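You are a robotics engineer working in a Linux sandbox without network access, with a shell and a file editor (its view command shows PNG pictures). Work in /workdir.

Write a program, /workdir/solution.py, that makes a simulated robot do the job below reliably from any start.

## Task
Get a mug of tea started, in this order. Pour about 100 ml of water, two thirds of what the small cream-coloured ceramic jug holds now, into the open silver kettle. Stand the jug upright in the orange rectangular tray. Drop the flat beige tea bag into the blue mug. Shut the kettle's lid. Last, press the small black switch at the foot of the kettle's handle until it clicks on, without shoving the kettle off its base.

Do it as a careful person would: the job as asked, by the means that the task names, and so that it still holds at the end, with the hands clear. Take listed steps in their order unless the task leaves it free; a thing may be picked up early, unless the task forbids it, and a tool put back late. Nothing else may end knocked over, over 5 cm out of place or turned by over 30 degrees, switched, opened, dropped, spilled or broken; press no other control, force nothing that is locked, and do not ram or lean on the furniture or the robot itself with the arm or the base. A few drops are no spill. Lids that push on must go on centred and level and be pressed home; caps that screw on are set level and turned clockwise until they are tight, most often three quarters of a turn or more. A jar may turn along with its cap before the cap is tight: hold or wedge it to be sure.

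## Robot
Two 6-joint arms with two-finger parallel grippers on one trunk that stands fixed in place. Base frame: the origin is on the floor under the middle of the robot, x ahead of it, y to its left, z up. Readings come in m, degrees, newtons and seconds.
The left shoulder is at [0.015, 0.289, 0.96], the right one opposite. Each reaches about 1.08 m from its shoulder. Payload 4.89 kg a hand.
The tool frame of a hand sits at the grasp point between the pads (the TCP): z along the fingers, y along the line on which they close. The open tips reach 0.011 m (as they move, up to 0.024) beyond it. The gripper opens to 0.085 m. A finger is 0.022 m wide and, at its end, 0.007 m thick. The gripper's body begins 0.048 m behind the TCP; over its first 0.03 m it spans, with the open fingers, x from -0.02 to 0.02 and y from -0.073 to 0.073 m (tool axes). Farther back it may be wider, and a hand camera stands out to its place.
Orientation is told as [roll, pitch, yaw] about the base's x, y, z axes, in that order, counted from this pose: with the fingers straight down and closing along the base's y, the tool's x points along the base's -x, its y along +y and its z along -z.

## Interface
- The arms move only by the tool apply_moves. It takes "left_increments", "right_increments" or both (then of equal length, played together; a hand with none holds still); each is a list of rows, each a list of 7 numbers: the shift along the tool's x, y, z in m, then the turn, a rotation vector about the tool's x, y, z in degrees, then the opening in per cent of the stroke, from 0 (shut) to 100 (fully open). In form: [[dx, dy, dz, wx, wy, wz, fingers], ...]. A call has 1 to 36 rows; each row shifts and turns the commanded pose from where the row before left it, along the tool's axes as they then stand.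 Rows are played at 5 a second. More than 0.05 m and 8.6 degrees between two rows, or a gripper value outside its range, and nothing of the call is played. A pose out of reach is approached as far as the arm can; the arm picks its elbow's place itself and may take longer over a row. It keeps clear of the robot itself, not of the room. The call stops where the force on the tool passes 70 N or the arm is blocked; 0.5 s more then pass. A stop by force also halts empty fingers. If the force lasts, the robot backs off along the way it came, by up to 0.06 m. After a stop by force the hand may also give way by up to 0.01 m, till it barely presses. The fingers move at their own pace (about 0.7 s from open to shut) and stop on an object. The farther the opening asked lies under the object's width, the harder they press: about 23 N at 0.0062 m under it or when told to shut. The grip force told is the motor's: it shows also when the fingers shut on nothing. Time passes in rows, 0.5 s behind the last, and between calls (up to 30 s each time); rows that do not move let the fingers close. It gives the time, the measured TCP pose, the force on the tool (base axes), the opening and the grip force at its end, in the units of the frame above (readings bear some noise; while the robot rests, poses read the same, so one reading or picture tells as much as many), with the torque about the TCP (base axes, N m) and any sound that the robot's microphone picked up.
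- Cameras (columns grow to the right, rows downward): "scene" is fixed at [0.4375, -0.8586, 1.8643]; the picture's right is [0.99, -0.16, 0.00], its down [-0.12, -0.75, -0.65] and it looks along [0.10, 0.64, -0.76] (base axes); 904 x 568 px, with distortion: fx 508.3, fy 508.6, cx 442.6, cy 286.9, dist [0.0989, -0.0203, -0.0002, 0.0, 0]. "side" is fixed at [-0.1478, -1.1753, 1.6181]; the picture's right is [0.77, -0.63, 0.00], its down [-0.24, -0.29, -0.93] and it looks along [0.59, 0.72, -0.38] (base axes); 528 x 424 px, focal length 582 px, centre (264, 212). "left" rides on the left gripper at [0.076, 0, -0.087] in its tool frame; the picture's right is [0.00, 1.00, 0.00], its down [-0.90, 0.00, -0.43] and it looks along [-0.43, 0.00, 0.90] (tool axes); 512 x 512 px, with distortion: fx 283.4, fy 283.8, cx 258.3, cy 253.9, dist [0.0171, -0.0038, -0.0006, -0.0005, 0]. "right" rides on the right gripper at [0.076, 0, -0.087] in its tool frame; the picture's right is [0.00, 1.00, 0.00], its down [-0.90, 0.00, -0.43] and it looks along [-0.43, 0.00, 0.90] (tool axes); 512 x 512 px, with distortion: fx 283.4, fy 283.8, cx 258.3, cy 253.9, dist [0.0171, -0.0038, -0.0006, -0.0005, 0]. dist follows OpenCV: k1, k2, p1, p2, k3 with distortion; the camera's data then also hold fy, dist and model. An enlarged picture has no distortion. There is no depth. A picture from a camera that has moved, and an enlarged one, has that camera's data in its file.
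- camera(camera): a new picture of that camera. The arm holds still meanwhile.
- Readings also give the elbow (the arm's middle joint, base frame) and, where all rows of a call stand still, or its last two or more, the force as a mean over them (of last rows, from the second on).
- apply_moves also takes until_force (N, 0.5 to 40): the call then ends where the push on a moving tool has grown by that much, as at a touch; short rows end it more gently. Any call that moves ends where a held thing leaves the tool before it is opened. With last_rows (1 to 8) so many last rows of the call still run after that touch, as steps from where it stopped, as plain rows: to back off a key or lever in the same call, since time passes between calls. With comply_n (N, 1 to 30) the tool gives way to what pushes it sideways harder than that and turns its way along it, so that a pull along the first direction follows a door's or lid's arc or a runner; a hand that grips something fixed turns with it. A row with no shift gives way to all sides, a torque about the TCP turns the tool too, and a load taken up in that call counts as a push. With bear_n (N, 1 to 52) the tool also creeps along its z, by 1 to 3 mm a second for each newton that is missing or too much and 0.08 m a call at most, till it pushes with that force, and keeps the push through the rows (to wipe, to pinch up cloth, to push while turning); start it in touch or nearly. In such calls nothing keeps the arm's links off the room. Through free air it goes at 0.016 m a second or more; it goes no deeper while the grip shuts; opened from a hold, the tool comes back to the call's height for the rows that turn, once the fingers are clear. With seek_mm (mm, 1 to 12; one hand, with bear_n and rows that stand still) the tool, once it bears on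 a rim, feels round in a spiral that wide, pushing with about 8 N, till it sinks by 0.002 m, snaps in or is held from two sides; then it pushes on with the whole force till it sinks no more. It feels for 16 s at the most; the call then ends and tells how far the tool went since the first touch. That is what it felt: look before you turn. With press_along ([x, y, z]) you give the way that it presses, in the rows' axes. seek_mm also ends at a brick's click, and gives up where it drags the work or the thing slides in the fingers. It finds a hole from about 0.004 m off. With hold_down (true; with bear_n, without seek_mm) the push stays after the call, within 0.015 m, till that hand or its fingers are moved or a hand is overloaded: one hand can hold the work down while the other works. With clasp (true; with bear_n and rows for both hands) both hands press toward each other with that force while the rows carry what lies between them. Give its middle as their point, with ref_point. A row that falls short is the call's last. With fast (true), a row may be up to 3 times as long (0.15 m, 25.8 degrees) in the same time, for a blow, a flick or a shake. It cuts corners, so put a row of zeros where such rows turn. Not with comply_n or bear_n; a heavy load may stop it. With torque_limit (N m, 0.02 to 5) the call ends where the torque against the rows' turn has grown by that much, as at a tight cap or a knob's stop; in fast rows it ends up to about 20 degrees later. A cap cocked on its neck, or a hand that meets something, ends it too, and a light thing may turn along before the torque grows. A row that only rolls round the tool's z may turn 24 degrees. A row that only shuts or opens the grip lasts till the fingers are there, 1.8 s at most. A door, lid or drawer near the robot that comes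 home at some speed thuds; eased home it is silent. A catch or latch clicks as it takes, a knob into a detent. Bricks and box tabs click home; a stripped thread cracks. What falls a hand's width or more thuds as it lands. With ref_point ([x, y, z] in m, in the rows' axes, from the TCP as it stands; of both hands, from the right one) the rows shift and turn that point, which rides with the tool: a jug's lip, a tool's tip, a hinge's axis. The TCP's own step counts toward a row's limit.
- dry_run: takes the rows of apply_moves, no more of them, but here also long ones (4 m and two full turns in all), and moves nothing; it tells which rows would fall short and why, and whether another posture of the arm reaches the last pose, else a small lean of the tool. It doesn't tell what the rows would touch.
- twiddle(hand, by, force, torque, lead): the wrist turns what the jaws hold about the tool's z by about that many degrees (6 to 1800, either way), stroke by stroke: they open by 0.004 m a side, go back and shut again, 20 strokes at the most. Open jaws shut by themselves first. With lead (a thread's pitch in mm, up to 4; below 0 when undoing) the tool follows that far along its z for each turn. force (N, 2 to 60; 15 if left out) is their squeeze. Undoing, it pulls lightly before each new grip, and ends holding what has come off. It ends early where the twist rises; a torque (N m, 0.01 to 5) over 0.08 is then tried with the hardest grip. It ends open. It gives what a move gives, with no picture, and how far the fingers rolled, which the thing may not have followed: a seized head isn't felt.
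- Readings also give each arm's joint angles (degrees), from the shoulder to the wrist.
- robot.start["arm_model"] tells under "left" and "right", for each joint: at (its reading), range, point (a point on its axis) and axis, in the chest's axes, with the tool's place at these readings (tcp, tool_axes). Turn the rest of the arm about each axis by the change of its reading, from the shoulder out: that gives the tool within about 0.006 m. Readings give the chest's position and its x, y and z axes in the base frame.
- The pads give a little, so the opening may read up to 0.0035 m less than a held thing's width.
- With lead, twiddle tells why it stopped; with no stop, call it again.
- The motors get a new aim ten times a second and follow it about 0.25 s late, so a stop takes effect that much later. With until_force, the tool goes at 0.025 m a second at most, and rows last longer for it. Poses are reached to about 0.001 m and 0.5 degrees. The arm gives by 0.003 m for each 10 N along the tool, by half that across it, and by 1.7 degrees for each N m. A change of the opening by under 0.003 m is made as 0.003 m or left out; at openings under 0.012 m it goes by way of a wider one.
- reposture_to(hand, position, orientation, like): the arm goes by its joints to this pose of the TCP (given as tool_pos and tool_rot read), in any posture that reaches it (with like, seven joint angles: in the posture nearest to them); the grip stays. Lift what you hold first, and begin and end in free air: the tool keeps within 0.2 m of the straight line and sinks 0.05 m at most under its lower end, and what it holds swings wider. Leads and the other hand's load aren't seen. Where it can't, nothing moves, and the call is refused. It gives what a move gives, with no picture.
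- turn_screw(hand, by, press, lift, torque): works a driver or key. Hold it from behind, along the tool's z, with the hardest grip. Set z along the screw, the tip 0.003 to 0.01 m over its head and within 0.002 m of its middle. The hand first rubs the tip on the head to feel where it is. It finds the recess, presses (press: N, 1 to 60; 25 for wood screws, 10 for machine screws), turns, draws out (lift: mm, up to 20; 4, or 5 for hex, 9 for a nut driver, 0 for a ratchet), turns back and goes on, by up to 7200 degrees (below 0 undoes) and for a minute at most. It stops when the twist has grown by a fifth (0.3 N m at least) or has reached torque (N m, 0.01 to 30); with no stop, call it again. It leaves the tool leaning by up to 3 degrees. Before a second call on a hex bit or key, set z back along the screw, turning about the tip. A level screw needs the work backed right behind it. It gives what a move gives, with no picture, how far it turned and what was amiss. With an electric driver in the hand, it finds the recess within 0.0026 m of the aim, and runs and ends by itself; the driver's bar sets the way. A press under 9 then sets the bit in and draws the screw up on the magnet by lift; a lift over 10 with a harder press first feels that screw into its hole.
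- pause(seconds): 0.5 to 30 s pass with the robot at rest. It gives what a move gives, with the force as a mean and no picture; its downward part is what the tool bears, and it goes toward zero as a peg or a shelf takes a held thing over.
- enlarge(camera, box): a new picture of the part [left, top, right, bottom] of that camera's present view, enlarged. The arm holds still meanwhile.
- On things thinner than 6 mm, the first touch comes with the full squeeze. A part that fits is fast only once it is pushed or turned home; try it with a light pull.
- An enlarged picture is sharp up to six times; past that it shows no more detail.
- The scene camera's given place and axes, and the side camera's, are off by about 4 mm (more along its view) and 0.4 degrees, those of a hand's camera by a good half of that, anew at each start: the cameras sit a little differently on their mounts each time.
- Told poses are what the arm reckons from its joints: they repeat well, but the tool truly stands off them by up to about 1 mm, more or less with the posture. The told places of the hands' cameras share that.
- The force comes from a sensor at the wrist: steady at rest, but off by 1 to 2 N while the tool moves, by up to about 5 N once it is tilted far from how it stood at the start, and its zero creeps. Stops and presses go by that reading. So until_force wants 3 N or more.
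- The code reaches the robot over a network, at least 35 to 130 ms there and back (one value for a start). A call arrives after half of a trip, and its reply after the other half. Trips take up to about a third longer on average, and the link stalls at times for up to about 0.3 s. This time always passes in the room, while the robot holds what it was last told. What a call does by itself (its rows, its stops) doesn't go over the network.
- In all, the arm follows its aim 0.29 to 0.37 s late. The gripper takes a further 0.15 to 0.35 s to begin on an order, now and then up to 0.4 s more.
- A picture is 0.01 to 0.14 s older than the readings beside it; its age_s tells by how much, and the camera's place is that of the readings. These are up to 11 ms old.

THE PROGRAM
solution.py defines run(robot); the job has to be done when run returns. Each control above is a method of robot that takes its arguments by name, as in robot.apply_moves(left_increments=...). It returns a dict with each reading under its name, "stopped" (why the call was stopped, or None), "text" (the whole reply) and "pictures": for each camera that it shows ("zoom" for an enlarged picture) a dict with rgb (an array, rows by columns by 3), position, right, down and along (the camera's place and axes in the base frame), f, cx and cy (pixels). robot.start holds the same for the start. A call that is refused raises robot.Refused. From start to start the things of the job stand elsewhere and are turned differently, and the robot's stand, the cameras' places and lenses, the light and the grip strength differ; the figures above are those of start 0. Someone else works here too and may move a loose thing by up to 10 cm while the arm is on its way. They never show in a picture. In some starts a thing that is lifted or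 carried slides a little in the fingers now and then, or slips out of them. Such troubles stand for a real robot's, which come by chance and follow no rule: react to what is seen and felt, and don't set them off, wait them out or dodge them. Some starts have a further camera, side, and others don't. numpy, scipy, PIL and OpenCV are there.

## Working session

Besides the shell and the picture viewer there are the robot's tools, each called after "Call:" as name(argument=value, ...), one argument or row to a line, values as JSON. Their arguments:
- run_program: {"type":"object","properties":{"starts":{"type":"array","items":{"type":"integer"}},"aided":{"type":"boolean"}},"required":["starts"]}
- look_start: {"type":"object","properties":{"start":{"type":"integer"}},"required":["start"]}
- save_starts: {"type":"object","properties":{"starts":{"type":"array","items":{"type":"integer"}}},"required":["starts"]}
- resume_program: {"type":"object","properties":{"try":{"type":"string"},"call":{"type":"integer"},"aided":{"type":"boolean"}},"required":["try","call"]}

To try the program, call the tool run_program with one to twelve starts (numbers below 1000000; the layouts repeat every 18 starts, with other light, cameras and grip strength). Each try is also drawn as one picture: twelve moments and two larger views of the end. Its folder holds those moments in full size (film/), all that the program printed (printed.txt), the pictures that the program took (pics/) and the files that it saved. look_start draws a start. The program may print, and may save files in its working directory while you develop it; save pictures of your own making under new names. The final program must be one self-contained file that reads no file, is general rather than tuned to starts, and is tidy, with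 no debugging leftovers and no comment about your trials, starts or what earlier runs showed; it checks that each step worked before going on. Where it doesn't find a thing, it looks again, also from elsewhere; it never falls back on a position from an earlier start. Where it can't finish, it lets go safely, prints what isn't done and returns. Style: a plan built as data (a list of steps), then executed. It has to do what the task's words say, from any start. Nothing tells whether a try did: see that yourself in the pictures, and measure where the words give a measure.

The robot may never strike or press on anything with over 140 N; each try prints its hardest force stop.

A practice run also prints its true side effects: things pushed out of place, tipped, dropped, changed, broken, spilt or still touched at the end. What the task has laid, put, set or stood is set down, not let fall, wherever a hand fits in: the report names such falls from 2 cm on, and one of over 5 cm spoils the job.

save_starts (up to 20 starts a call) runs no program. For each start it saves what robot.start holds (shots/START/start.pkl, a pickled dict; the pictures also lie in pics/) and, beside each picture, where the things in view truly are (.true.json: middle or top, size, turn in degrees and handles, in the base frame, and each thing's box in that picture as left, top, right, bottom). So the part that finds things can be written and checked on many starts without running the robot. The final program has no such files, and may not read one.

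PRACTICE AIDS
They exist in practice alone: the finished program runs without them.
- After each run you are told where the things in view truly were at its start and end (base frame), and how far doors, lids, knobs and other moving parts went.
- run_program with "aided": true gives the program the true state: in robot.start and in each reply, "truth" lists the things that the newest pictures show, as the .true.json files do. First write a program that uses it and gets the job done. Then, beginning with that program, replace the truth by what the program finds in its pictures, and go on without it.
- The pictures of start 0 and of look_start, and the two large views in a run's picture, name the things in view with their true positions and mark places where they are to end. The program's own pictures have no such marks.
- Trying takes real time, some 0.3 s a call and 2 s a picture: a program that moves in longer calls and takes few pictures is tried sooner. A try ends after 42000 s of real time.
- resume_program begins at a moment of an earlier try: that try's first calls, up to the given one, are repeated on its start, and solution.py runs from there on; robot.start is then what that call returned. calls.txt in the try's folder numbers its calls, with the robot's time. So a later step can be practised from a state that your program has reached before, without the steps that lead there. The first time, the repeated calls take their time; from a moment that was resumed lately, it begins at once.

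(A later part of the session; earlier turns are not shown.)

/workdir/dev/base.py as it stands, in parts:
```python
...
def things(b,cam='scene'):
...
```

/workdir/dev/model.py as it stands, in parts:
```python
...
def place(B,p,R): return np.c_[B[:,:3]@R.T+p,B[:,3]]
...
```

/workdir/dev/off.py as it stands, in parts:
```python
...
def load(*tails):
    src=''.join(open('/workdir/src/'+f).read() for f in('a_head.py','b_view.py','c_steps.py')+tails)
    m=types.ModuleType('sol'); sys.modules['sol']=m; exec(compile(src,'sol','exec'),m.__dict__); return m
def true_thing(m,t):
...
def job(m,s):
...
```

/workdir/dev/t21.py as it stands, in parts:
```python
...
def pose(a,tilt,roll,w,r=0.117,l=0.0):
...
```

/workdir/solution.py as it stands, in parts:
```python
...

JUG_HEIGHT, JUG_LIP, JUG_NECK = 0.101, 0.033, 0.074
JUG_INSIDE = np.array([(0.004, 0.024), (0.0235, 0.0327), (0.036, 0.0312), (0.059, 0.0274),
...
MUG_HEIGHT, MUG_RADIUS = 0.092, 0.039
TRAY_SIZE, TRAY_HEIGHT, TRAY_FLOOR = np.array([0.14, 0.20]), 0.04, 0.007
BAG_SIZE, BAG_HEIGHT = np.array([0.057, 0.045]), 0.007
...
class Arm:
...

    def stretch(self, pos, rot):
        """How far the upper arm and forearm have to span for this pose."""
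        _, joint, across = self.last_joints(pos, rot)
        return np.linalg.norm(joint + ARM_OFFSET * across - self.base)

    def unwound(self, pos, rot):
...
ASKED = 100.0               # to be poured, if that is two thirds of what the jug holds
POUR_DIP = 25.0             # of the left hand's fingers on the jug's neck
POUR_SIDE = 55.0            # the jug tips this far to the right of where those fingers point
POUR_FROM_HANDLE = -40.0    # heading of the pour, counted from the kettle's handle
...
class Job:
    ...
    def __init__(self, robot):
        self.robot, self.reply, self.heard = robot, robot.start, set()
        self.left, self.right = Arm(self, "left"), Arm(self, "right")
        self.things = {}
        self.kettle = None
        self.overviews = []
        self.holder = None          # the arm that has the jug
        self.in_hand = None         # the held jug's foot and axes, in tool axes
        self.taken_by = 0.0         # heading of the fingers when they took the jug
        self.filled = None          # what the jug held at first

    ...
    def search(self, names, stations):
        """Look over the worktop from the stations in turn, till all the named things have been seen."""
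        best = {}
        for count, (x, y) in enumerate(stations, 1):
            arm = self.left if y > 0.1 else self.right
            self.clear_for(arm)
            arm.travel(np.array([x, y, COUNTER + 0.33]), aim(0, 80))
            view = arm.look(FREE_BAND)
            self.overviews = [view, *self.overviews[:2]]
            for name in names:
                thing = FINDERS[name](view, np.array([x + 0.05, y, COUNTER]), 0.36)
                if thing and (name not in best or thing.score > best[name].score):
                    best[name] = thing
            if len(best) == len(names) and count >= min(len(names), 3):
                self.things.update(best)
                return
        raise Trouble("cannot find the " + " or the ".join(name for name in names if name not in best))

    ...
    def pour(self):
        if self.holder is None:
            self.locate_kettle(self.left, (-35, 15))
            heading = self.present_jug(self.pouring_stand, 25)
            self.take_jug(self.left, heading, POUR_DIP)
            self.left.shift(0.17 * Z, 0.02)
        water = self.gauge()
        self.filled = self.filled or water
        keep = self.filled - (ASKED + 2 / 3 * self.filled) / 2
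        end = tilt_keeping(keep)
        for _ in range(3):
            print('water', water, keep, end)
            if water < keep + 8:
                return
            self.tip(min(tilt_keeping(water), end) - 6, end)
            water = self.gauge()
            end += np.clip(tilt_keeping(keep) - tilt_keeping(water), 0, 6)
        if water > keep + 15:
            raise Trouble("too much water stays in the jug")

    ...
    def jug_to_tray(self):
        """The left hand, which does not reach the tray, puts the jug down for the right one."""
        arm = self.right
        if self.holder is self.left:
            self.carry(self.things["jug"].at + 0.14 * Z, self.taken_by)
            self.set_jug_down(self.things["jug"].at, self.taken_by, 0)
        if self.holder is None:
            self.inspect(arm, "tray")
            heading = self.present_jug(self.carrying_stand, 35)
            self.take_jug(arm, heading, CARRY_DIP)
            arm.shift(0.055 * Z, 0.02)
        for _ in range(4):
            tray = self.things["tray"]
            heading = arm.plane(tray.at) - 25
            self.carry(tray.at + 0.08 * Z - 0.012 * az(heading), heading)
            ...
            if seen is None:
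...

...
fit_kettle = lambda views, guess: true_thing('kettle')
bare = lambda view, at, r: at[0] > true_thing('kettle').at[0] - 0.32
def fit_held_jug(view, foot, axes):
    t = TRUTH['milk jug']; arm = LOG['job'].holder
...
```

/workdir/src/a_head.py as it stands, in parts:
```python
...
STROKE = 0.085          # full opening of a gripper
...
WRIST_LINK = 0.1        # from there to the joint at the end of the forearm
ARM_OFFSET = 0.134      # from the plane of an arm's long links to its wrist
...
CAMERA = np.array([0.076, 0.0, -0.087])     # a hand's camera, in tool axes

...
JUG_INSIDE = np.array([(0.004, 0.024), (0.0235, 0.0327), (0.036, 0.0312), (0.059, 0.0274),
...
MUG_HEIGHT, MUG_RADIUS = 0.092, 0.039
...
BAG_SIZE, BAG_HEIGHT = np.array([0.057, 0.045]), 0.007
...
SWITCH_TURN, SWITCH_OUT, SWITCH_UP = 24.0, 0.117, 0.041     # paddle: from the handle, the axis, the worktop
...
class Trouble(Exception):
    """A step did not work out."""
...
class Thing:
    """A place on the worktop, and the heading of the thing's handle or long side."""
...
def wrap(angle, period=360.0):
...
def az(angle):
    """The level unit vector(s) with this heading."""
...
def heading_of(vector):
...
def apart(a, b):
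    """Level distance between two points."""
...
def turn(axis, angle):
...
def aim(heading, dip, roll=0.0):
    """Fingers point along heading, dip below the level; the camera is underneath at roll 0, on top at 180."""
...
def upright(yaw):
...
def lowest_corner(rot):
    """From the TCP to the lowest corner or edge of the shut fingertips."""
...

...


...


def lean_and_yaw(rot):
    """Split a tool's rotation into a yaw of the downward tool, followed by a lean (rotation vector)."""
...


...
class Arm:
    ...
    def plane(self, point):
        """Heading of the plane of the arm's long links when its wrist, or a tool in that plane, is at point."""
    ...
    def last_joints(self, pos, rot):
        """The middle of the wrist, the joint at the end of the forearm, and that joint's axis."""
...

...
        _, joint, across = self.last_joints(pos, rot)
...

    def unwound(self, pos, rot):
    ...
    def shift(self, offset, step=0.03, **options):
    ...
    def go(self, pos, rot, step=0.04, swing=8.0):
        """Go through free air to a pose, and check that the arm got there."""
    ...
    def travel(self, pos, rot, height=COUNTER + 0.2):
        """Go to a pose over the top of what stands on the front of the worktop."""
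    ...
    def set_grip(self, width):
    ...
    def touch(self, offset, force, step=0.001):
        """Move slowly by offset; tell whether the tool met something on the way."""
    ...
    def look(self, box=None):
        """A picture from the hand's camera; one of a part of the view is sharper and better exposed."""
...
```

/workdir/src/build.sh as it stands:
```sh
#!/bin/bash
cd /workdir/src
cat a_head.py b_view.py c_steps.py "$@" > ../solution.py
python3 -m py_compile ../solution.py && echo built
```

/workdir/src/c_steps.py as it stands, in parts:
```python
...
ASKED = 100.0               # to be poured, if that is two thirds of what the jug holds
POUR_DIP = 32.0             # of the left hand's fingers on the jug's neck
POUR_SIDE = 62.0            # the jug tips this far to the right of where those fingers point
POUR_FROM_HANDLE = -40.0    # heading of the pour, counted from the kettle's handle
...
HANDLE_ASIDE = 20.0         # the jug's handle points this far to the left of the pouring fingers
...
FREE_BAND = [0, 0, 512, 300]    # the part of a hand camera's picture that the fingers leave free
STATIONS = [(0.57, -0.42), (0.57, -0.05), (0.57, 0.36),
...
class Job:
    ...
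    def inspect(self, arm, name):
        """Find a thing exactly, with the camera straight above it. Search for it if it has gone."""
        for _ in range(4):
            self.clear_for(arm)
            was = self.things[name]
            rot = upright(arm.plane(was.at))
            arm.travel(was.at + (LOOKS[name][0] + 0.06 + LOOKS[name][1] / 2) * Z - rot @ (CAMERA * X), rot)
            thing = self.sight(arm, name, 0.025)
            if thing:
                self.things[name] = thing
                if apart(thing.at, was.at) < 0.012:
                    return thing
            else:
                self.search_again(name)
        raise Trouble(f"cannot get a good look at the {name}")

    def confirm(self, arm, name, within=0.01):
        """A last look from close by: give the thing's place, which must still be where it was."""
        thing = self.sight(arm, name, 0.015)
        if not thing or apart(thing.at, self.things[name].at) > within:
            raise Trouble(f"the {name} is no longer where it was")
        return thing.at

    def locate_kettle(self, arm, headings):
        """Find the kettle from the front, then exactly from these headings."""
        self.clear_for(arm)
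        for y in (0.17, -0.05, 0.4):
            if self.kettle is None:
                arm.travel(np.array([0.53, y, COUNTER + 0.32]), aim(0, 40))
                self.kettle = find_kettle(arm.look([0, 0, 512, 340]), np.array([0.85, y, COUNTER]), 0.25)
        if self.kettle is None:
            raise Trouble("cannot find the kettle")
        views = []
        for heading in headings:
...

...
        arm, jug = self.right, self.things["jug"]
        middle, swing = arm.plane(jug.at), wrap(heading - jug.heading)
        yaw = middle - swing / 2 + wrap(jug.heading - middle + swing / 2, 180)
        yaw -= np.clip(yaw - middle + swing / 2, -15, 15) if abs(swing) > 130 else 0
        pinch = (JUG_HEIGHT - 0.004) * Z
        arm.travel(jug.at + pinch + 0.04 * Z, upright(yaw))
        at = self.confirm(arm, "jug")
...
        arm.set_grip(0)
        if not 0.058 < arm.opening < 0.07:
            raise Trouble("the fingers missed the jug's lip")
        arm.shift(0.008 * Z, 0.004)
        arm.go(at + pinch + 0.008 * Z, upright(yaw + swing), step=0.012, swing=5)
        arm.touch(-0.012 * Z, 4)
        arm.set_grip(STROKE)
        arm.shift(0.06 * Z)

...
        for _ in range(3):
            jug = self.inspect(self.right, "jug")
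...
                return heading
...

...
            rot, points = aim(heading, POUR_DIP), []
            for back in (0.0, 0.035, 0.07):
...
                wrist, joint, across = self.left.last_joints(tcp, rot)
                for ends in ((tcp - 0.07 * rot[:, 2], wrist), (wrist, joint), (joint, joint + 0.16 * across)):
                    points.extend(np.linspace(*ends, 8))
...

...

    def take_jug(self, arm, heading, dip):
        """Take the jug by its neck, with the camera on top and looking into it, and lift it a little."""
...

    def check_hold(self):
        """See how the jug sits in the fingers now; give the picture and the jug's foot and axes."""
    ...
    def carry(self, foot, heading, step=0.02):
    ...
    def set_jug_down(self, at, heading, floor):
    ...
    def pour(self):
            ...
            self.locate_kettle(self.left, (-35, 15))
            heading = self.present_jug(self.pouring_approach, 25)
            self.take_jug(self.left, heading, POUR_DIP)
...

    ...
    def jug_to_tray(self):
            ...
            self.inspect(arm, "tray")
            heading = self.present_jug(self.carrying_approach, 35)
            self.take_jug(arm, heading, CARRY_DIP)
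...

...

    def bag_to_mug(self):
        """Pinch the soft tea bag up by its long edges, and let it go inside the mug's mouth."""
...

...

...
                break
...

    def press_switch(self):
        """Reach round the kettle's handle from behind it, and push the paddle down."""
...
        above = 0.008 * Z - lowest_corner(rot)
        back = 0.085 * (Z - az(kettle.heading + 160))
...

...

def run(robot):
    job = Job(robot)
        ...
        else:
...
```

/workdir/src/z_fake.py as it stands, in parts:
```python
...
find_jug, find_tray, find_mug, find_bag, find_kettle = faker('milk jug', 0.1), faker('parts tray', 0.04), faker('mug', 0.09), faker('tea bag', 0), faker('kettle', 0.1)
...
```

```bash
cd /workdir/src; python3 - <<'E'
import re
a=open('a_head.py').read(); c=open('c_steps.py').read()
a=a.replace('''ARM_OFFSET = 0.134      # from the plane of an arm's long links to its wrist
''','''ARM_OFFSET = 0.134      # from the plane of an arm's long links to its wrist
UPPER_ARM, FOREARM = 0.425, 0.392
''')
a=a.replace('''def lean_and_yaw(rot):''','''def distance_to(points, at, radius, height):
    """The least distance from points to a round thing that stands at this place."""
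    offsets = np.reshape(points, (-1, 3)) - at
    aside = np.hypot(offsets[:, 0], offsets[:, 1]) - radius
    return np.hypot(np.maximum(aside, 0), np.maximum(offsets[:, 2] - height, 0)).min()


def room_in_tray(tray, point):
    """How far a point lies inside the tray's nearest wall."""
    return (TRAY_SIZE / 2 - TRAY_WALL - np.abs((point - tray.at) @ turn(Z, tray.heading))[:2]).min()


def lean_and_yaw(rot):''')
a=a.replace('TRAY_SIZE, TRAY_HEIGHT, TRAY_FLOOR = np.array([0.14, 0.20]), 0.04, 0.007','TRAY_SIZE, TRAY_HEIGHT, TRAY_FLOOR, TRAY_WALL = np.array([0.14, 0.20]), 0.04, 0.004, 0.005')
a=a.replace('JUG_HEIGHT, JUG_LIP, JUG_NECK = 0.101, 0.033, 0.074','JUG_HEIGHT, JUG_NECK = 0.101, 0.074                 # heights\nJUG_LIP, JUG_BELLY, JUG_HANDLE = 0.033, 0.036, 0.061   # radii')
a=a.replace('''    def stretch(self, pos, rot):
        """How far the upper arm and forearm have to span for this pose."""
        _, joint, across = self.last_joints(pos, rot)
        return np.linalg.norm(joint + ARM_OFFSET * across - self.base)
''','''    def forearm(self, pos, rot):
        """Points along the forearm in this pose, and how far upper arm and forearm have to span."""
        _, joint, across = self.last_joints(pos, rot)
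        span = joint + ARM_OFFSET * across - self.base
        length = np.linalg.norm(span)
        way = span / length
        up = np.cross(way, np.cross(Z, way))
        along = (length ** 2 + UPPER_ARM ** 2 - FOREARM ** 2) / (2 * length)
        elbow = along * way + np.sqrt(max(UPPER_ARM ** 2 - along ** 2, 0)) * up / np.linalg.norm(up)
        return self.base + np.linspace(elbow, span, 40), length
''')
c=c.replace('POUR_DIP = 25.0 ','POUR_DIP = 32.0 ').replace('POUR_SIDE = 55.0','POUR_SIDE = 62.0')
c=c.replace('''FREE_BAND =''','''SWITCH_AIMS = [(157.5, 33.5), (155.5, 33), (153.5, 32.5), (152, 32.5), (151, 35.5)]   # (from the handle, dip)
FREE_BAND =''')
c=c.replace("        self.overviews = []\n","").replace("            self.overviews = [view, *self.overviews[:2]]\n","")
i=c.index('    def turn_jug'); j=c.index('    def take_jug')
c=c[:i]+'''    def turn_jug(self, heading):
        """Pinch the jug's lip from above, and turn it on the spot till its handle points along heading."""
        arm, jug = self.right, self.things["jug"]
        middle, swing = arm.plane(jug.at), wrap(heading - jug.heading)
        yaw = middle - swing / 2 + wrap(jug.heading - middle + swing / 2, 180)
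        yaw -= np.clip(yaw - middle + swing / 2, -15, 15) if abs(swing) > 130 else 0
        pinch = (JUG_HEIGHT - 0.004) * Z
        arm.travel(jug.at + pinch + 0.04 * Z, upright(yaw))
        at = self.confirm(arm, "jug")
        arm.go(at + pinch, upright(yaw), step=0.012)
        arm.set_grip(0)
        if not 0.058 < arm.opening < 0.07:
            raise Trouble("the fingers missed the jug's lip")
        arm.shift(0.008 * Z, 0.004)
        arm.go(at + pinch + 0.008 * Z, upright(yaw + swing), step=0.012, swing=5)
        arm.touch(-0.012 * Z, 4)
        arm.set_grip(STROKE)
        arm.shift(0.06 * Z)

    def present_jug(self, approach, slack):
        """See that the jug's handle points away from the fingers that are to take it; give their heading."""
        for _ in range(3):
            jug = self.inspect(self.right, "jug")
            heading = approach(jug)
            if abs(wrap(jug.heading - heading - HANDLE_ASIDE / 2)) < slack:
                return heading
            self.turn_jug(heading + HANDLE_ASIDE)
        raise Trouble("the jug's handle is in the way")

    def pouring_approach(self, jug):
        """The heading by which the left hand, whose wrist hangs low, keeps clear of the mug."""
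        def room(heading):
            rot, points = aim(heading, POUR_DIP), []
            for back in (0.0, 0.035, 0.07):
                tcp = jug.at + JUG_NECK * Z - back * rot[:, 2]
                wrist, joint, across = self.left.last_joints(tcp, rot)
                for ends in ((tcp - 0.07 * rot[:, 2], wrist), (wrist, joint), (joint, joint + 0.16 * across)):
                    points.extend(np.linspace(*ends, 8))
            return min(distance_to(points, self.things["mug"].at, MUG_RADIUS + 0.02, MUG_HEIGHT), 0.07)

        return max(self.left.plane(jug.at) - np.array([22, 32, 42, 52]), key=room)

    def carrying_approach(self, jug):
        middle = self.right.plane(jug.at)
        return middle - np.clip(wrap(middle - jug.heading), 22, 60)

'''+c[j:]
c=c.replace('self.present_jug(self.pouring_stand, 25)','self.present_jug(self.pouring_approach, 25)').replace('self.present_jug(self.carrying_stand, 35)','self.present_jug(self.carrying_approach, 35)')
i=c.index('        for _ in range(4):\n            tray = self.things["tray"]'); j=c.index('    def bag_to_mug')
c=c[:i]+'''        for _ in range(4):
            tray = self.things["tray"]
            heading = arm.plane(tray.at) - 25
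            spot = self.spot_in_tray(tray, heading + self.things["jug"].heading - self.taken_by)
            self.carry(spot + 0.08 * Z, heading)
            seen = find_tray(arm.look(), tray.at, 0.13, hidden=self.check_hold()[1])
            if seen is None:
                self.set_jug_down(self.things["jug"].at, self.taken_by, 0)
                raise Trouble("the tray is no longer where it was")
            if apart(seen.at, tray.at) < 0.008:
                break
            self.things["tray"] = seen
        self.set_jug_down(spot, heading, TRAY_FLOOR)
        jug, tray = self.inspect(arm, "jug"), self.inspect(arm, "tray")
        if room_in_tray(tray, jug.at) < JUG_BELLY - 0.008:
            raise Trouble("the jug does not stand in the tray")

    def spot_in_tray(self, tray, handle):
        """A place in the tray for the jug, out from under the forearm's later way to the switch."""
        forearm = self.right.forearm(*self.switch_pose(None))[0]
        spots = [tray.at + turn(Z, tray.heading) @ (x, y, 0)
                 for x in np.arange(-0.02, 0.021, 0.005) for y in np.arange(-0.05, 0.051, 0.005)]

        def merit(spot):
            room = min(room_in_tray(tray, spot) - JUG_BELLY, room_in_tray(tray, spot + JUG_HANDLE * az(handle)) + 0.004)
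            under = distance_to(forearm, spot, JUG_LIP, JUG_HEIGHT + TRAY_FLOOR)
            return 10 * min(room, 0.009) + min(under, 0.06) + 0.1 * room - 0.01 * apart(spot, tray.at)

        return max(spots, key=merit)

'''+c[j:]
i=c.index('    def press_switch'); j=c.index('        above = 0.008')
c=c[:i]+'''    def paddle(self):
        return self.kettle.at + SWITCH_OUT * az(self.kettle.heading + SWITCH_TURN) + SWITCH_UP * Z

    def switch_pose(self, jug):
        """The pose on the pressed paddle: far round the handle, as the arm's reach and the jug under it allow."""
        for heading, dip in SWITCH_AIMS:
            rot = aim(self.kettle.heading + heading, dip, 134)
            pos = self.paddle() - 0.006 * Z - lowest_corner(rot)
            forearm, span = self.right.forearm(pos, rot)
            if span < 0.808 and (not jug or distance_to(forearm, jug.at, JUG_LIP, JUG_HEIGHT + TRAY_FLOOR) > 0.043):
                break
        return pos, rot

    def press_switch(self):
        """Reach round the kettle's handle from behind it, and push the paddle down."""
        arm, kettle, paddle = self.right, self.kettle, self.paddle()
        rot = self.switch_pose(self.things["jug"])[1]
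'''+c[j:]
open('a_head.py','w').write(a); open('c_steps.py','w').write(c)
f=open('z_fake.py').read()
f=f.replace("bare = lambda view, at, r: at[0] > true_thing('kettle').at[0] - 0.32\n","")
open('z_fake.py','w').write(f)
E
cd ../dev; python3 - <<'E'
from off import *
m=load(); np.set_printoptions(precision=3,suppress=True)
for s in range(18):
    j=job(m,s); jug=j.things['jug']; tray=j.things['tray']
    h=j.pouring_approach(jug); hd=j.right.plane(tray.at)-25
    spot=j.spot_in_tray(tray,hd+10); p,R=j.switch_pose(m.Thing(spot)); F,L=j.right.forearm(p,R)
    print(s,round(j.left.plane(jug.at)-h),((spot-tray.at)@m.turn(m.Z,tray.heading))[:2],'room %.3f %.3f'%(m.room_in_tray(tray,spot)-.036,m.room_in_tray(tray,spot+.061*m.az(hd+10))),'aim %.1f %.1f'%(m.heading_of(R[:,2]),np.degrees(np.arcsin(-R[2,2]))),'L %.3f'%L,'fore %.3f'%(m.distance_to(F,spot,.033,.105)-.038))
E
python3 - <<'E'
import pickle
d=pickle.load(open('/workdir/runs/009_start109/031_shut_lid_rz.pkl','rb'))
for k in('milk jug','parts tray','kettle','kettle switch','kettle lid','tea bag'): print(d['truth'][k])
E
```

```text
0 22 [0. 0.] room 0.029 0.037 aim 79.5 33.5 L 0.735 fore 0.134
1 22 [ 0.   -0.05] room 0.009 0.006 aim 73.0 35.5 L 0.809 fore 0.011
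2 22 [-0.005  0.   ] room 0.024 0.016 aim 79.5 33.5 L 0.753 fore 0.092
3 22 [0. 0.] room 0.029 0.036 aim 79.5 33.5 L 0.753 fore 0.155
4 22 [-0.005 -0.   ] room 0.024 0.022 aim 75.5 32.5 L 0.805 fore 0.036
5 22 [0. 0.] room 0.029 0.023 aim 79.5 33.5 L 0.753 fore 0.103
6 22 [0. 0.] room 0.029 0.027 aim 79.5 33.5 L 0.798 fore 0.142
7 22 [0.01 0.03] room 0.019 0.015 aim 79.5 33.5 L 0.800 fore 0.023
8 52 [0. 0.] room 0.029 0.035 aim 74.0 32.5 L 0.807 fore 0.127
9 22 [ 0.01 -0.  ] room 0.019 0.017 aim 79.5 33.5 L 0.720 fore 0.152
10 22 [0. 0.] room 0.029 0.022 aim 79.5 33.5 L 0.753 fore 0.105
11 22 [-0.005 -0.   ] room 0.024 0.022 aim 79.5 33.5 L 0.783 fore 0.044
12 22 [-0.01 -0.  ] room 0.019 0.018 aim 79.5 33.5 L 0.753 fore 0.051
13 22 [-0.01 -0.  ] room 0.019 0.016 aim 79.5 33.5 L 0.735 fore 0.080
14 22 [0. 0.] room 0.029 0.029 aim 79.5 33.5 L 0.753 fore 0.097
15 22 [-0.005 -0.   ] room 0.024 0.015 aim 79.5 33.5 L 0.775 fore 0.084
16 22 [ 0.01 -0.  ] room 0.019 0.014 aim 79.5 33.5 L 0.754 fore 0.163
17 22 [0. 0.] room 0.029 0.038 aim 79.5 33.5 L 0.800 fore 0.145
{'name': 'milk jug', 'centre': [0.642, -0.281, 0.975], 'size': [0.071, 0.096, 0.101], 'yaw': -114.0, 'tilt': 0, 'foot_top_z': [0.924, 1.025]}
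{'name': 'parts tray', 'centre': [0.64, -0.28, 0.94], 'size': [0.14, 0.2, 0.04], 'yaw': 0.0, 'tilt': 0, 'foot_top_z': [0.92, 0.96]}
{'name': 'kettle', 'centre': [0.881, 0.199, 1.031], 'size': [0.219, 0.16, 0.19], 'yaw': -78.0, 'tilt': 0, 'foot_top_z': [0.936, 1.126], 'handles': [[0.9, 0.108, 1.04]]}
{'name': 'kettle switch', 'centre': [0.94, 0.138, 0.958], 'handles': [[0.943, 0.134, 0.962]], 'moves': 'turns', 'axis': [0.81, 0.59, 0.0], 'pivot': [0.918, 0.169, 0.958], 'now': -0.0, 'shut_open': [0.0, 14.0]}
{'name': 'kettle lid', 'centre': [0.876, 0.225, 1.125], 'handles': [[0.873, 0.239, 1.148]], 'moves': 'turns', 'axis': [0.98, 0.21, 0.0], 'pivot': [0.887, 0.173, 1.125], 'now': -0.0, 'shut_open': [0.0, 82.0]}
{'name': 'tea bag', 'centre': [0.628, 0.434, 0.939], 'corners': [[0.648, 0.433, 0.947], [0.642, 0.451, 0.941], [0.607, 0.43, 0.935], [0.624, 0.416, 0.94]], 'top_z': 0.951}
```

```bash
cd /workdir/src; sed -i "s/^def run(robot):/def run(robot):/" c_steps.py; ./build.sh z_aid.py z_fake.py; df -h /workdir | tail -1; du -sh ../runs
```

```text
built
/dev/vda        252G  1.8G   80G   3% /
276M	../runs
```

Call:
run_program(
  starts=[217,206,202,204,205,207],
  aided=true,
)

```text
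start 217: the program ran to its end; ended at 273 s after 159 calls; force stops 0; side effects: none; picture: runs/010_start217/film.png
truly, at the start (base frame, m): milk jug middle [0.653, -0.06, 0.971], turned -90.0 degrees; kettle middle [0.881, 0.199, 1.031], turned -78.0 degrees; parts tray middle [0.64, -0.28, 0.94], turned 0.0 degrees; tea bag middle [0.6, 0.08, 0.924]; mug middle [0.63, 0.401, 0.966], turned -90.0 degrees; kettle lid middle [0.886, 0.18, 1.177], turned to 82.0 degrees (shut 0.0, open 82.0); kettle switch middle [0.94, 0.138, 0.958], turned to -0.0 degrees (shut 0.0, open 14.0)
truly, at the end (base frame, m): milk jug middle [0.642, -0.331, 0.975], turned -114.0 degrees; kettle middle [0.881, 0.199, 1.031], turned -78.0 degrees; parts tray middle [0.64, -0.28, 0.94], turned 0.0 degrees; tea bag middle [0.628, 0.426, 0.936]; mug middle [0.63, 0.401, 0.966], turned -90.0 degrees; kettle lid middle [0.876, 0.225, 1.125], turned to -0.0 degrees (shut 0.0, open 82.0); kettle switch middle [0.94, 0.139, 0.949], turned to 14.0 degrees (shut 0.0, open 14.0)
truly, parts that move: kettle lid turns from 0 (shut) to 82 (open) degrees: 82 at the start, -0 to 82 on the way, -0 at the end; kettle switch turns from 0 (shut) to 14 (open) degrees: -0 at the start, -0 to 14 on the way, 14 at the end; cutlery drawer slides from 0 (shut) to 420 (open) mm: 0 at the start, 0 to 0 on the way, 0 at the end; utensil drawer slides from 0 (shut) to 420 (open) mm: 0 at the start, 0 to 0 on the way, 0 at the end
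   held left open 0.058 tilt 5 foot 1.112 model 1.1165 t 75.6
water 147.6635929879351 48.442395325290065 73.49487477412524
   held left open 0.058 tilt 5 foot 1.112 model 1.1164 t 98.4
water 45.49798735102352 48.442395325290065 73.49487477412524
   held left open 0.0576 tilt 6 foot 0.943 model 0.95 t 105.7
   held right open 0.064 tilt 6 foot 0.925 model 0.9351 t 137.5
   held right open 0.064 tilt 6 foot 0.989 model 0.9997 t 142.3
   held right open 0.064 tilt 6 foot 0.944 model 0.9542 t 143.9
   heard click 239.8 [-0.5, 0.8, 10.2] [0.8615, 0.2289, 1.1727]
   heard click 262.2 [-0.1, 0.0, 0.8] [0.9368, 0.1226, 0.9717]

start 206: the program ran to its end; ended at 309 s after 177 calls; force stops 0; side effects: none; picture: runs/010_start206/film.png
truly, at the start (base frame, m): milk jug middle [0.629, -0.083, 0.971], turned 29.0 degrees; kettle middle [0.881, 0.199, 1.031], turned -78.0 degrees; parts tray middle [0.627, -0.477, 0.94], turned 45.0 degrees; tea bag middle [0.6, 0.08, 0.924]; mug middle [0.552, 0.238, 0.966], turned 40.0 degrees; kettle lid middle [0.886, 0.181, 1.177], turned to 82.0 degrees (shut 0.0, open 82.0); kettle switch middle [0.94, 0.138, 0.958], turned to -0.0 degrees (shut 0.0, open 14.0)
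truly, at the end (base frame, m): milk jug middle [0.637, -0.486, 0.975], turned -135.0 degrees; kettle middle [0.881, 0.199, 1.031], turned -78.0 degrees; parts tray middle [0.627, -0.477, 0.94], turned 45.0 degrees; tea bag middle [0.537, 0.223, 0.936]; mug middle [0.554, 0.233, 0.966], turned 38.0 degrees; kettle lid middle [0.876, 0.225, 1.125], turned to -0.0 degrees (shut 0.0, open 82.0); kettle switch middle [0.94, 0.139, 0.949], turned to 14.0 degrees (shut 0.0, open 14.0)
truly, parts that move: kettle lid turns from 0 (shut) to 82 (open) degrees: 82 at the start, -0 to 82 on the way, -0 at the end; kettle switch turns from 0 (shut) to 14 (open) degrees: -0 at the start, -0 to 14 on the way, 14 at the end; cutlery drawer slides from 0 (shut) to 420 (open) mm: 0 at the start, 0 to 0 on the way, 0 at the end; utensil drawer slides from 0 (shut) to 420 (open) mm: 0 at the start, 0 to 0 on the way, 0 at the end; hob power key slides from 0 (shut) to 2 (open) mm: -0 at the start, -0 to -0 on the way, -0 at the end
   moved milk jug [0.628, -0.083, 0.978] 29.0 -> [0.64, -0.106, 0.978] -154.0 t 43.4 L [0.34 0.52 1.29] R [ 0.63 -0.09  1.02]
   held left open 0.058 tilt 4 foot 1.113 model 1.1146 t 88.9
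water 147.6635929879351 48.442395325290065 73.49487477412524
   held left open 0.0577 tilt 9 foot 1.109 model 1.1166 t 111.8
water 45.49798735102352 48.442395325290065 73.49487477412524
   held left open 0.0577 tilt 12 foot 0.94 model 0.9509 t 119.5
   heard click 276.5 [5.1, 1.9, 7.3] [0.8609, 0.2287, 1.1742]
   heard click 298.4 [3.0, -0.2, -1.1] [0.9383, 0.1222, 0.9781]

start 202: the program ran to its end; ended at 224 s after 129 calls; force stops 0; side effects: none; picture: runs/010_start202/film.png
truly, at the start (base frame, m): milk jug middle [0.633, -0.287, 0.971], turned -107.0 degrees; kettle middle [0.931, 0.049, 1.031], turned -78.0 degrees; parts tray middle [0.679, -0.467, 0.94], turned 6.0 degrees; tea bag middle [0.65, -0.07, 0.924]; mug middle [0.618, 0.397, 0.966], turned 9.0 degrees; kettle lid middle [0.936, 0.03, 1.177], turned to 82.0 degrees (shut 0.0, open 82.0); kettle switch middle [0.99, -0.012, 0.958], turned to -0.0 degrees (shut 0.0, open 14.0)
truly, at the end (base frame, m): milk jug middle [0.688, -0.476, 0.975], turned -131.0 degrees; kettle middle [0.931, 0.049, 1.031], turned -78.0 degrees; parts tray middle [0.679, -0.467, 0.94], turned 6.0 degrees; tea bag middle [0.65, -0.07, 0.924]; mug middle [0.618, 0.397, 0.966], turned 9.0 degrees; kettle lid middle [0.936, 0.031, 1.177], turned to 81.9 degrees (shut 0.0, open 82.0); kettle switch middle [0.99, -0.012, 0.958], turned to -0.0 degrees (shut 0.0, open 14.0); plastic cup middle [0.865, -0.172, 0.968], turned -90.0 degrees; sugar dish middle [0.755, 0.088, 0.939], turned -90.0 degrees; plastic cup middle [0.965, -0.228, 0.968], turned -90.0 degrees; kettle base middle [0.925, 0.078, 0.931], turned -78.0 degrees; juice bottle middle [1.075, -0.153, 1.064], turned -80.0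 degrees; teaspoon middle [0.849, -0.396, 0.923], turned -28.0 degrees; lid middle [1.075, -0.153, 1.203], turned -80.0 degrees; tea box middle [0.985, -0.302, 0.957], turned -72.0 degrees; cutlery drawer middle [0.762, 0.15, 0.783], slid to 0.0 (shut 0.0, open 0.42)
truly, parts that move: kettle lid turns from 0 (shut) to 82 (open) degrees: 82 at the start, 81.9 to 82 on the way, 81.9 at the end; kettle switch turns from 0 (shut) to 14 (open) degrees: -0 at the start, -0 to -0 on the way, -0 at the end; cutlery drawer slides from 0 (shut) to 420 (open) mm: 0 at the start, 0 to 0 on the way, 0 at the end; utensil drawer slides from 0 (shut) to 420 (open) mm: 0 at the start, 0 to 0 on the way, 0 at the end
water 147.6635929879351 48.442395325290065 73.49487477412524
water 45.49798735102352 48.442395325290065 73.49487477412524
Trouble while trying to drop the tea bag into the mug: the left arm does not reach [ 0.72 -0.11  1.12] 180.5
Trouble while trying to drop the tea bag into the mug: the left arm does not reach [ 0.72 -0.11  1.12] 193.7
Trouble while trying to drop the tea bag into the mug: the left arm does not reach [ 0.72 -0.11  1.12] 206.8
Trouble while trying to drop the tea bag into the mug: the left arm does not reach [ 0.72 -0.11  1.12] 221.2

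start 204: the program ran to its end; ended at 148 s after 75 calls; force stops 0; side effects: pressed on glass unit door with the arm or base; picture: runs/010_start204/film.png
truly, at the start (base frame, m): milk jug middle [0.52, 0.045, 0.971], turned 13.0 degrees; kettle middle [0.831, 0.249, 1.031], turned -78.0 degrees; parts tray middle [0.682, -0.438, 0.94], turned -81.0 degrees; tea bag middle [0.55, 0.13, 0.924]; mug middle [0.523, 0.263, 0.966], turned 133.0 degrees; kettle lid middle [0.836, 0.23, 1.177], turned to 82.0 degrees (shut 0.0, open 82.0); kettle switch middle [0.89, 0.188, 0.958], turned to -0.0 degrees (shut 0.0, open 14.0)
truly, at the end (base frame, m): milk jug middle [0.535, 0.026, 0.971], turned -119.0 degrees; kettle middle [0.831, 0.249, 1.031], turned -78.0 degrees; parts tray middle [0.682, -0.438, 0.94], turned -81.0 degrees; tea bag middle [0.55, 0.13, 0.924]; mug middle [0.523, 0.263, 0.966], turned 133.0 degrees; kettle lid middle [0.836, 0.231, 1.177], turned to 81.9 degrees (shut 0.0, open 82.0); kettle switch middle [0.89, 0.188, 0.958], turned to -0.0 degrees (shut 0.0, open 14.0); plastic cup middle [0.89, -0.328, 0.968], turned -90.0 degrees; teaspoon middle [0.804, -0.241, 0.923], turned -42.0 degrees; teaspoon middle [0.749, -0.196, 0.923], turned -28.0 degrees; biscuit bag middle [0.96, -0.262, 1.007], turned -75.0 degrees; crumpled wrapper middle [0.995, -0.378, 0.933]; lid middle [0.955, -0.172, 1.092], turned -78.0 degrees; utensil drawer middle [0.662, -0.25, 0.783], slid to 0.0 (shut 0.0, open 0.42); coffee jar middle [0.955, -0.172, 1.014], turned -78.0 degrees
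truly, parts that move: kettle lid turns from 0 (shut) to 82 (open) degrees: 82 at the start, 81.9 to 82 on the way, 81.9 at the end; kettle switch turns from 0 (shut) to 14 (open) degrees: -0 at the start, -0 to -0 on the way, -0 at the end; hob power key slides from 0 (shut) to 2 (open) mm: -0 at the start, -0 to -0 on the way, -0 at the end; cutlery drawer slides from 0 (shut) to 420 (open) mm: 0 at the start, 0 to 0 on the way, 0 at the end; utensil drawer slides from 0 (shut) to 420 (open) mm: 0 at the start, 0 to 0 on the way, 0 at the end
   moved milk jug [0.52, 0.045, 0.978] 13.0 -> [0.534, 0.027, 0.978] -120.0 t 38.8 L [0.34 0.52 1.29] R [0.52 0.03 1.02]
water 147.6635929879351 48.442395325290065 73.49487477412524
water 45.49798735102352 48.442395325290065 73.49487477412524
   stop: stopped in row 12 (right hand): the arm was blocked (hand on something outside); the commanded pose is now the measured one
Trouble while trying to stand the jug in the tray: the right arm was stopped: stopped in row 12 (right hand): the arm was blocked (hand on something outside); the commanded pose is now the measured one 132.1
   stop: stopped in row 3 (right hand): the arm was blocked (hand on something outside); the commanded pose is now the measured one
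Trouble while trying to stand the jug in the tray: the right arm was stopped: stopped in row 3 (right hand): the arm was blocked (hand on something outside); the commanded pose is now the measured one 136.4
   stop: stopped in row 3 (right hand): the arm was blocked (hand on something outside); the commanded pose is now the measured one
Trouble while trying to stand the jug in the tray: the right arm was stopped: stopped in row 3 (right hand): the arm was blocked (hand on something outside); the commanded pose is now the measured one 140.8
   stop: stopped in row 3 (right hand): the arm was blocked (hand on something outside); the commanded pose is now the measured one
Trouble while trying to stand the jug in the tray: the right arm was stopped: stopped in row 3 (right hand): the arm was blocked (hand on something outside); the commanded pose is now the measured one 145.1

start 205: the program ran to its end; ended at 256 s after 145 calls; force stops 0; side effects: none; picture: runs/010_start205/film.png
truly, at the start (base frame, m): milk jug middle [0.577, -0.073, 0.971], turned -125.0 degrees; kettle middle [0.881, 0.149, 1.031], turned -78.0 degrees; parts tray middle [0.613, -0.34, 0.94], turned 149.0 degrees; tea bag middle [0.6, 0.03, 0.924]; mug middle [0.624, 0.436, 0.966], turned -144.0 degrees; kettle lid middle [0.886, 0.13, 1.177], turned to 82.0 degrees (shut 0.0, open 82.0); kettle switch middle [0.94, 0.088, 0.958], turned to -0.0 degrees (shut 0.0, open 14.0)
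truly, at the end (base frame, m): milk jug middle [0.599, -0.367, 0.974], turned -120.0 degrees; kettle middle [0.881, 0.149, 1.031], turned -78.0 degrees; parts tray middle [0.613, -0.34, 0.94], turned 149.0 degrees; tea bag middle [0.64, 0.449, 0.941]; mug middle [0.624, 0.436, 0.966], turned -144.0 degrees; kettle lid middle [0.876, 0.175, 1.125], turned to -0.0 degrees (shut 0.0, open 82.0); kettle switch middle [0.94, 0.089, 0.949], turned to 14.0 degrees (shut 0.0, open 14.0)
truly, parts that move: kettle lid turns from 0 (shut) to 82 (open) degrees: 82 at the start, -0 to 82 on the way, -0 at the end; kettle switch turns from 0 (shut) to 14 (open) degrees: -0 at the start, -0 to 14 on the way, 14 at the end; cutlery drawer slides from 0 (shut) to 420 (open) mm: 0 at the start, 0 to 0 on the way, 0 at the end; utensil drawer slides from 0 (shut) to 420 (open) mm: 0 at the start, 0 to 0 on the way, 0 at the end
water 147.6635929879351 48.442395325290065 73.49487477412524
water 45.49798735102352 48.442395325290065 73.49487477412524
   heard click 222.6 [3.5, 2.3, 7.2] [0.8616, 0.1788, 1.1728]
   heard click 244.9 [0.9, 1.0, -0.5] [0.9387, 0.0702, 0.9763]

start 207: the program ran to its end; ended at 294 s after 163 calls; force stops 0; side effects: none; picture: runs/010_start207/film.png
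truly, at the start (base frame, m): milk jug middle [0.593, -0.163, 0.971], turned -17.0 degrees; kettle middle [0.831, 0.049, 1.031], turned -78.0 degrees; parts tray middle [0.559, -0.568, 0.94], turned 117.0 degrees; tea bag middle [0.55, -0.07, 0.924]; mug middle [0.535, 0.269, 0.966], turned -150.0 degrees; kettle lid middle [0.836, 0.03, 1.177], turned to 82.0 degrees (shut 0.0, open 82.0); kettle switch middle [0.89, -0.012, 0.958], turned to -0.0 degrees (shut 0.0, open 14.0)
truly, at the end (base frame, m): milk jug middle [0.561, -0.567, 0.974], turned -149.0 degrees; kettle middle [0.831, 0.049, 1.031], turned -78.0 degrees; parts tray middle [0.559, -0.568, 0.94], turned 117.0 degrees; tea bag middle [0.549, 0.278, 0.94]; mug middle [0.535, 0.269, 0.966], turned -150.0 degrees; kettle lid middle [0.826, 0.075, 1.125], turned to -0.0 degrees (shut 0.0, open 82.0); kettle switch middle [0.89, -0.011, 0.949], turned to 14.0 degrees (shut 0.0, open 14.0)
truly, parts that move: kettle lid turns from 0 (shut) to 82 (open) degrees: 82 at the start, -0 to 82 on the way, -0 at the end; kettle switch turns from 0 (shut) to 14 (open) degrees: -0 at the start, -0 to 14 on the way, 14 at the end; cutlery drawer slides from 0 (shut) to 420 (open) mm: 0 at the start, 0 to 0 on the way, 0 at the end; utensil drawer slides from 0 (shut) to 420 (open) mm: 0 at the start, 0 to 0 on the way, 0 at the end; hob power key slides from 0 (shut) to 2 (open) mm: -0 at the start, -0 to -0 on the way, -0 at the end; hob minus key slides from 0 (shut) to 2 (open) mm: -0 at the start, -0 to -0 on the way, -0 at the end
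   moved milk jug [0.593, -0.163, 0.979] -17.0 -> [0.599, -0.183, 0.978] -131.0 t 40.8 L [0.34 0.52 1.29] R [ 0.59 -0.18  1.03]
   held left open 0.058 tilt 4 foot 1.112 model 1.1167 t 84.8
water 147.6635929879351 48.442395325290065 73.49487477412524
   held left open 0.058 tilt 4 foot 1.112 model 1.1166 t 108.3
water 45.49798735102352 48.442395325290065 73.49487477412524
   held left open 0.0575 tilt 8 foot 0.941 model 0.9496 t 115.6
   held right open 0.0596 tilt 4 foot 0.997 model 1.0008 t 157.9
   held right open 0.0596 tilt 4 foot 0.95 model 0.9539 t 159.8
   heard click 259.3 [-1.5, 2.2, 10.4] [0.8116, 0.078, 1.1736]
   heard click 282.4 [-1.2, 0.8, 0.9] [0.8897, -0.0286, 0.9768]
```

```bash
cd /workdir; python3 - <<'E'
import pickle,glob
last=None
for f in sorted(glob.glob('runs/010_start206/*.pkl')):
    d=pickle.load(open(f,'rb')); t=d['truth'].get('mug')
    if 'mug' in d['seen']: print(f[-28:],t['centre'],t['yaw'],d['state']['t'])
E
python3 dev/mont.py view/a.png 3 600 1 runs/010_start206/film/0[2-7]*.png; ls runs/010_start206/film
```

```text
0_start206/000_search_rz.pkl [0.552, 0.238, 0.966] 40.0 5.2
0_start206/001_search_rz.pkl [0.552, 0.238, 0.966] 40.0 8.9
0_start206/002_search_lz.pkl [0.552, 0.238, 0.966] 40.0 15.8
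206/003_locate_kettle_lz.pkl [0.552, 0.238, 0.966] 40.0 17.9
206/004_locate_kettle_lz.pkl [0.552, 0.238, 0.966] 40.0 20.3
206/005_locate_kettle_lz.pkl [0.552, 0.238, 0.966] 40.0 23.6
rt206/006_inspect-jug_rz.pkl [0.552, 0.238, 0.966] 40.0 32.5
rt206/007_confirm-jug_rz.pkl [0.552, 0.238, 0.966] 40.0 37.9
rt206/008_inspect-jug_rz.pkl [0.552, 0.238, 0.966] 40.0 62.8
rt206/009_confirm-jug_lz.pkl [0.552, 0.238, 0.966] 40.0 74.1
art206/010_check_hold_lz.pkl [0.553, 0.233, 0.966] 39.0 78.9
art206/011_check_hold_lz.pkl [0.553, 0.233, 0.966] 39.0 88.9
art206/012_check_hold_lz.pkl [0.553, 0.233, 0.966] 39.0 111.8
art206/013_check_hold_lz.pkl [0.553, 0.233, 0.966] 39.0 119.5
t206/014_inspect-tray_rz.pkl [0.554, 0.233, 0.966] 38.0 136.5
rt206/015_inspect-jug_rz.pkl [0.554, 0.233, 0.966] 38.0 140.7
rt206/016_confirm-jug_rz.pkl [0.554, 0.233, 0.966] 38.0 146.1
rt206/017_inspect-jug_rz.pkl [0.554, 0.233, 0.966] 38.0 163.5
rt206/018_confirm-jug_rz.pkl [0.554, 0.233, 0.966] 38.0 170.8
art206/019_check_hold_rz.pkl [0.554, 0.233, 0.966] 38.0 175.8
art206/020_jug_to_tray_r.pkl [0.554, 0.233, 0.966] 38.0 181.9
art206/021_check_hold_rz.pkl [0.554, 0.233, 0.966] 38.0 181.9
art206/022_check_hold_rz.pkl [0.554, 0.233, 0.966] 38.0 183.5
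rt206/023_inspect-jug_rz.pkl [0.554, 0.233, 0.966] 38.0 199.6
t206/024_inspect-tray_rz.pkl [0.554, 0.233, 0.966] 38.0 201.5
rt206/025_inspect-mug_lz.pkl [0.554, 0.233, 0.966] 38.0 208.3
rt206/026_inspect-bag_lz.pkl [0.554, 0.233, 0.966] 38.0 212.8
rt206/027_confirm-bag_lz.pkl [0.554, 0.233, 0.966] 38.0 216.1
tart206/028_bag_to_mug_l.pkl [0.554, 0.233, 0.966] 38.0 233.3
rt206/029_inspect-mug_lz.pkl [0.554, 0.233, 0.966] 38.0 241.4
art206/030_bag_to_mug_lz.pkl [0.554, 0.233, 0.966] 38.0 241.4
206/031_locate_kettle_rz.pkl [0.554, 0.233, 0.966] 38.0 250.5
206/032_locate_kettle_rz.pkl [0.554, 0.233, 0.966] 38.0 252.4
start206/033_shut_lid_rz.pkl [0.554, 0.233, 0.966] 38.0 279.5
t206/034_press_switch_rz.pkl [0.554, 0.233, 0.966] 38.0 287.4
t206/035_press_switch_rz.pkl [0.554, 0.233, 0.966] 38.0 302.4
[(400, 640, 3), (400, 640, 3), (400, 640, 3), (400, 640, 3), (400, 640, 3), (400, 640, 3)]
00_0s.png
01_18s.png
02_37s.png
03_58s.png
04_79s.png
05_100s.png
06_134s.png
07_158s.png
08_192s.png
09_229s.png
10_269s.png
11_309s.png
```

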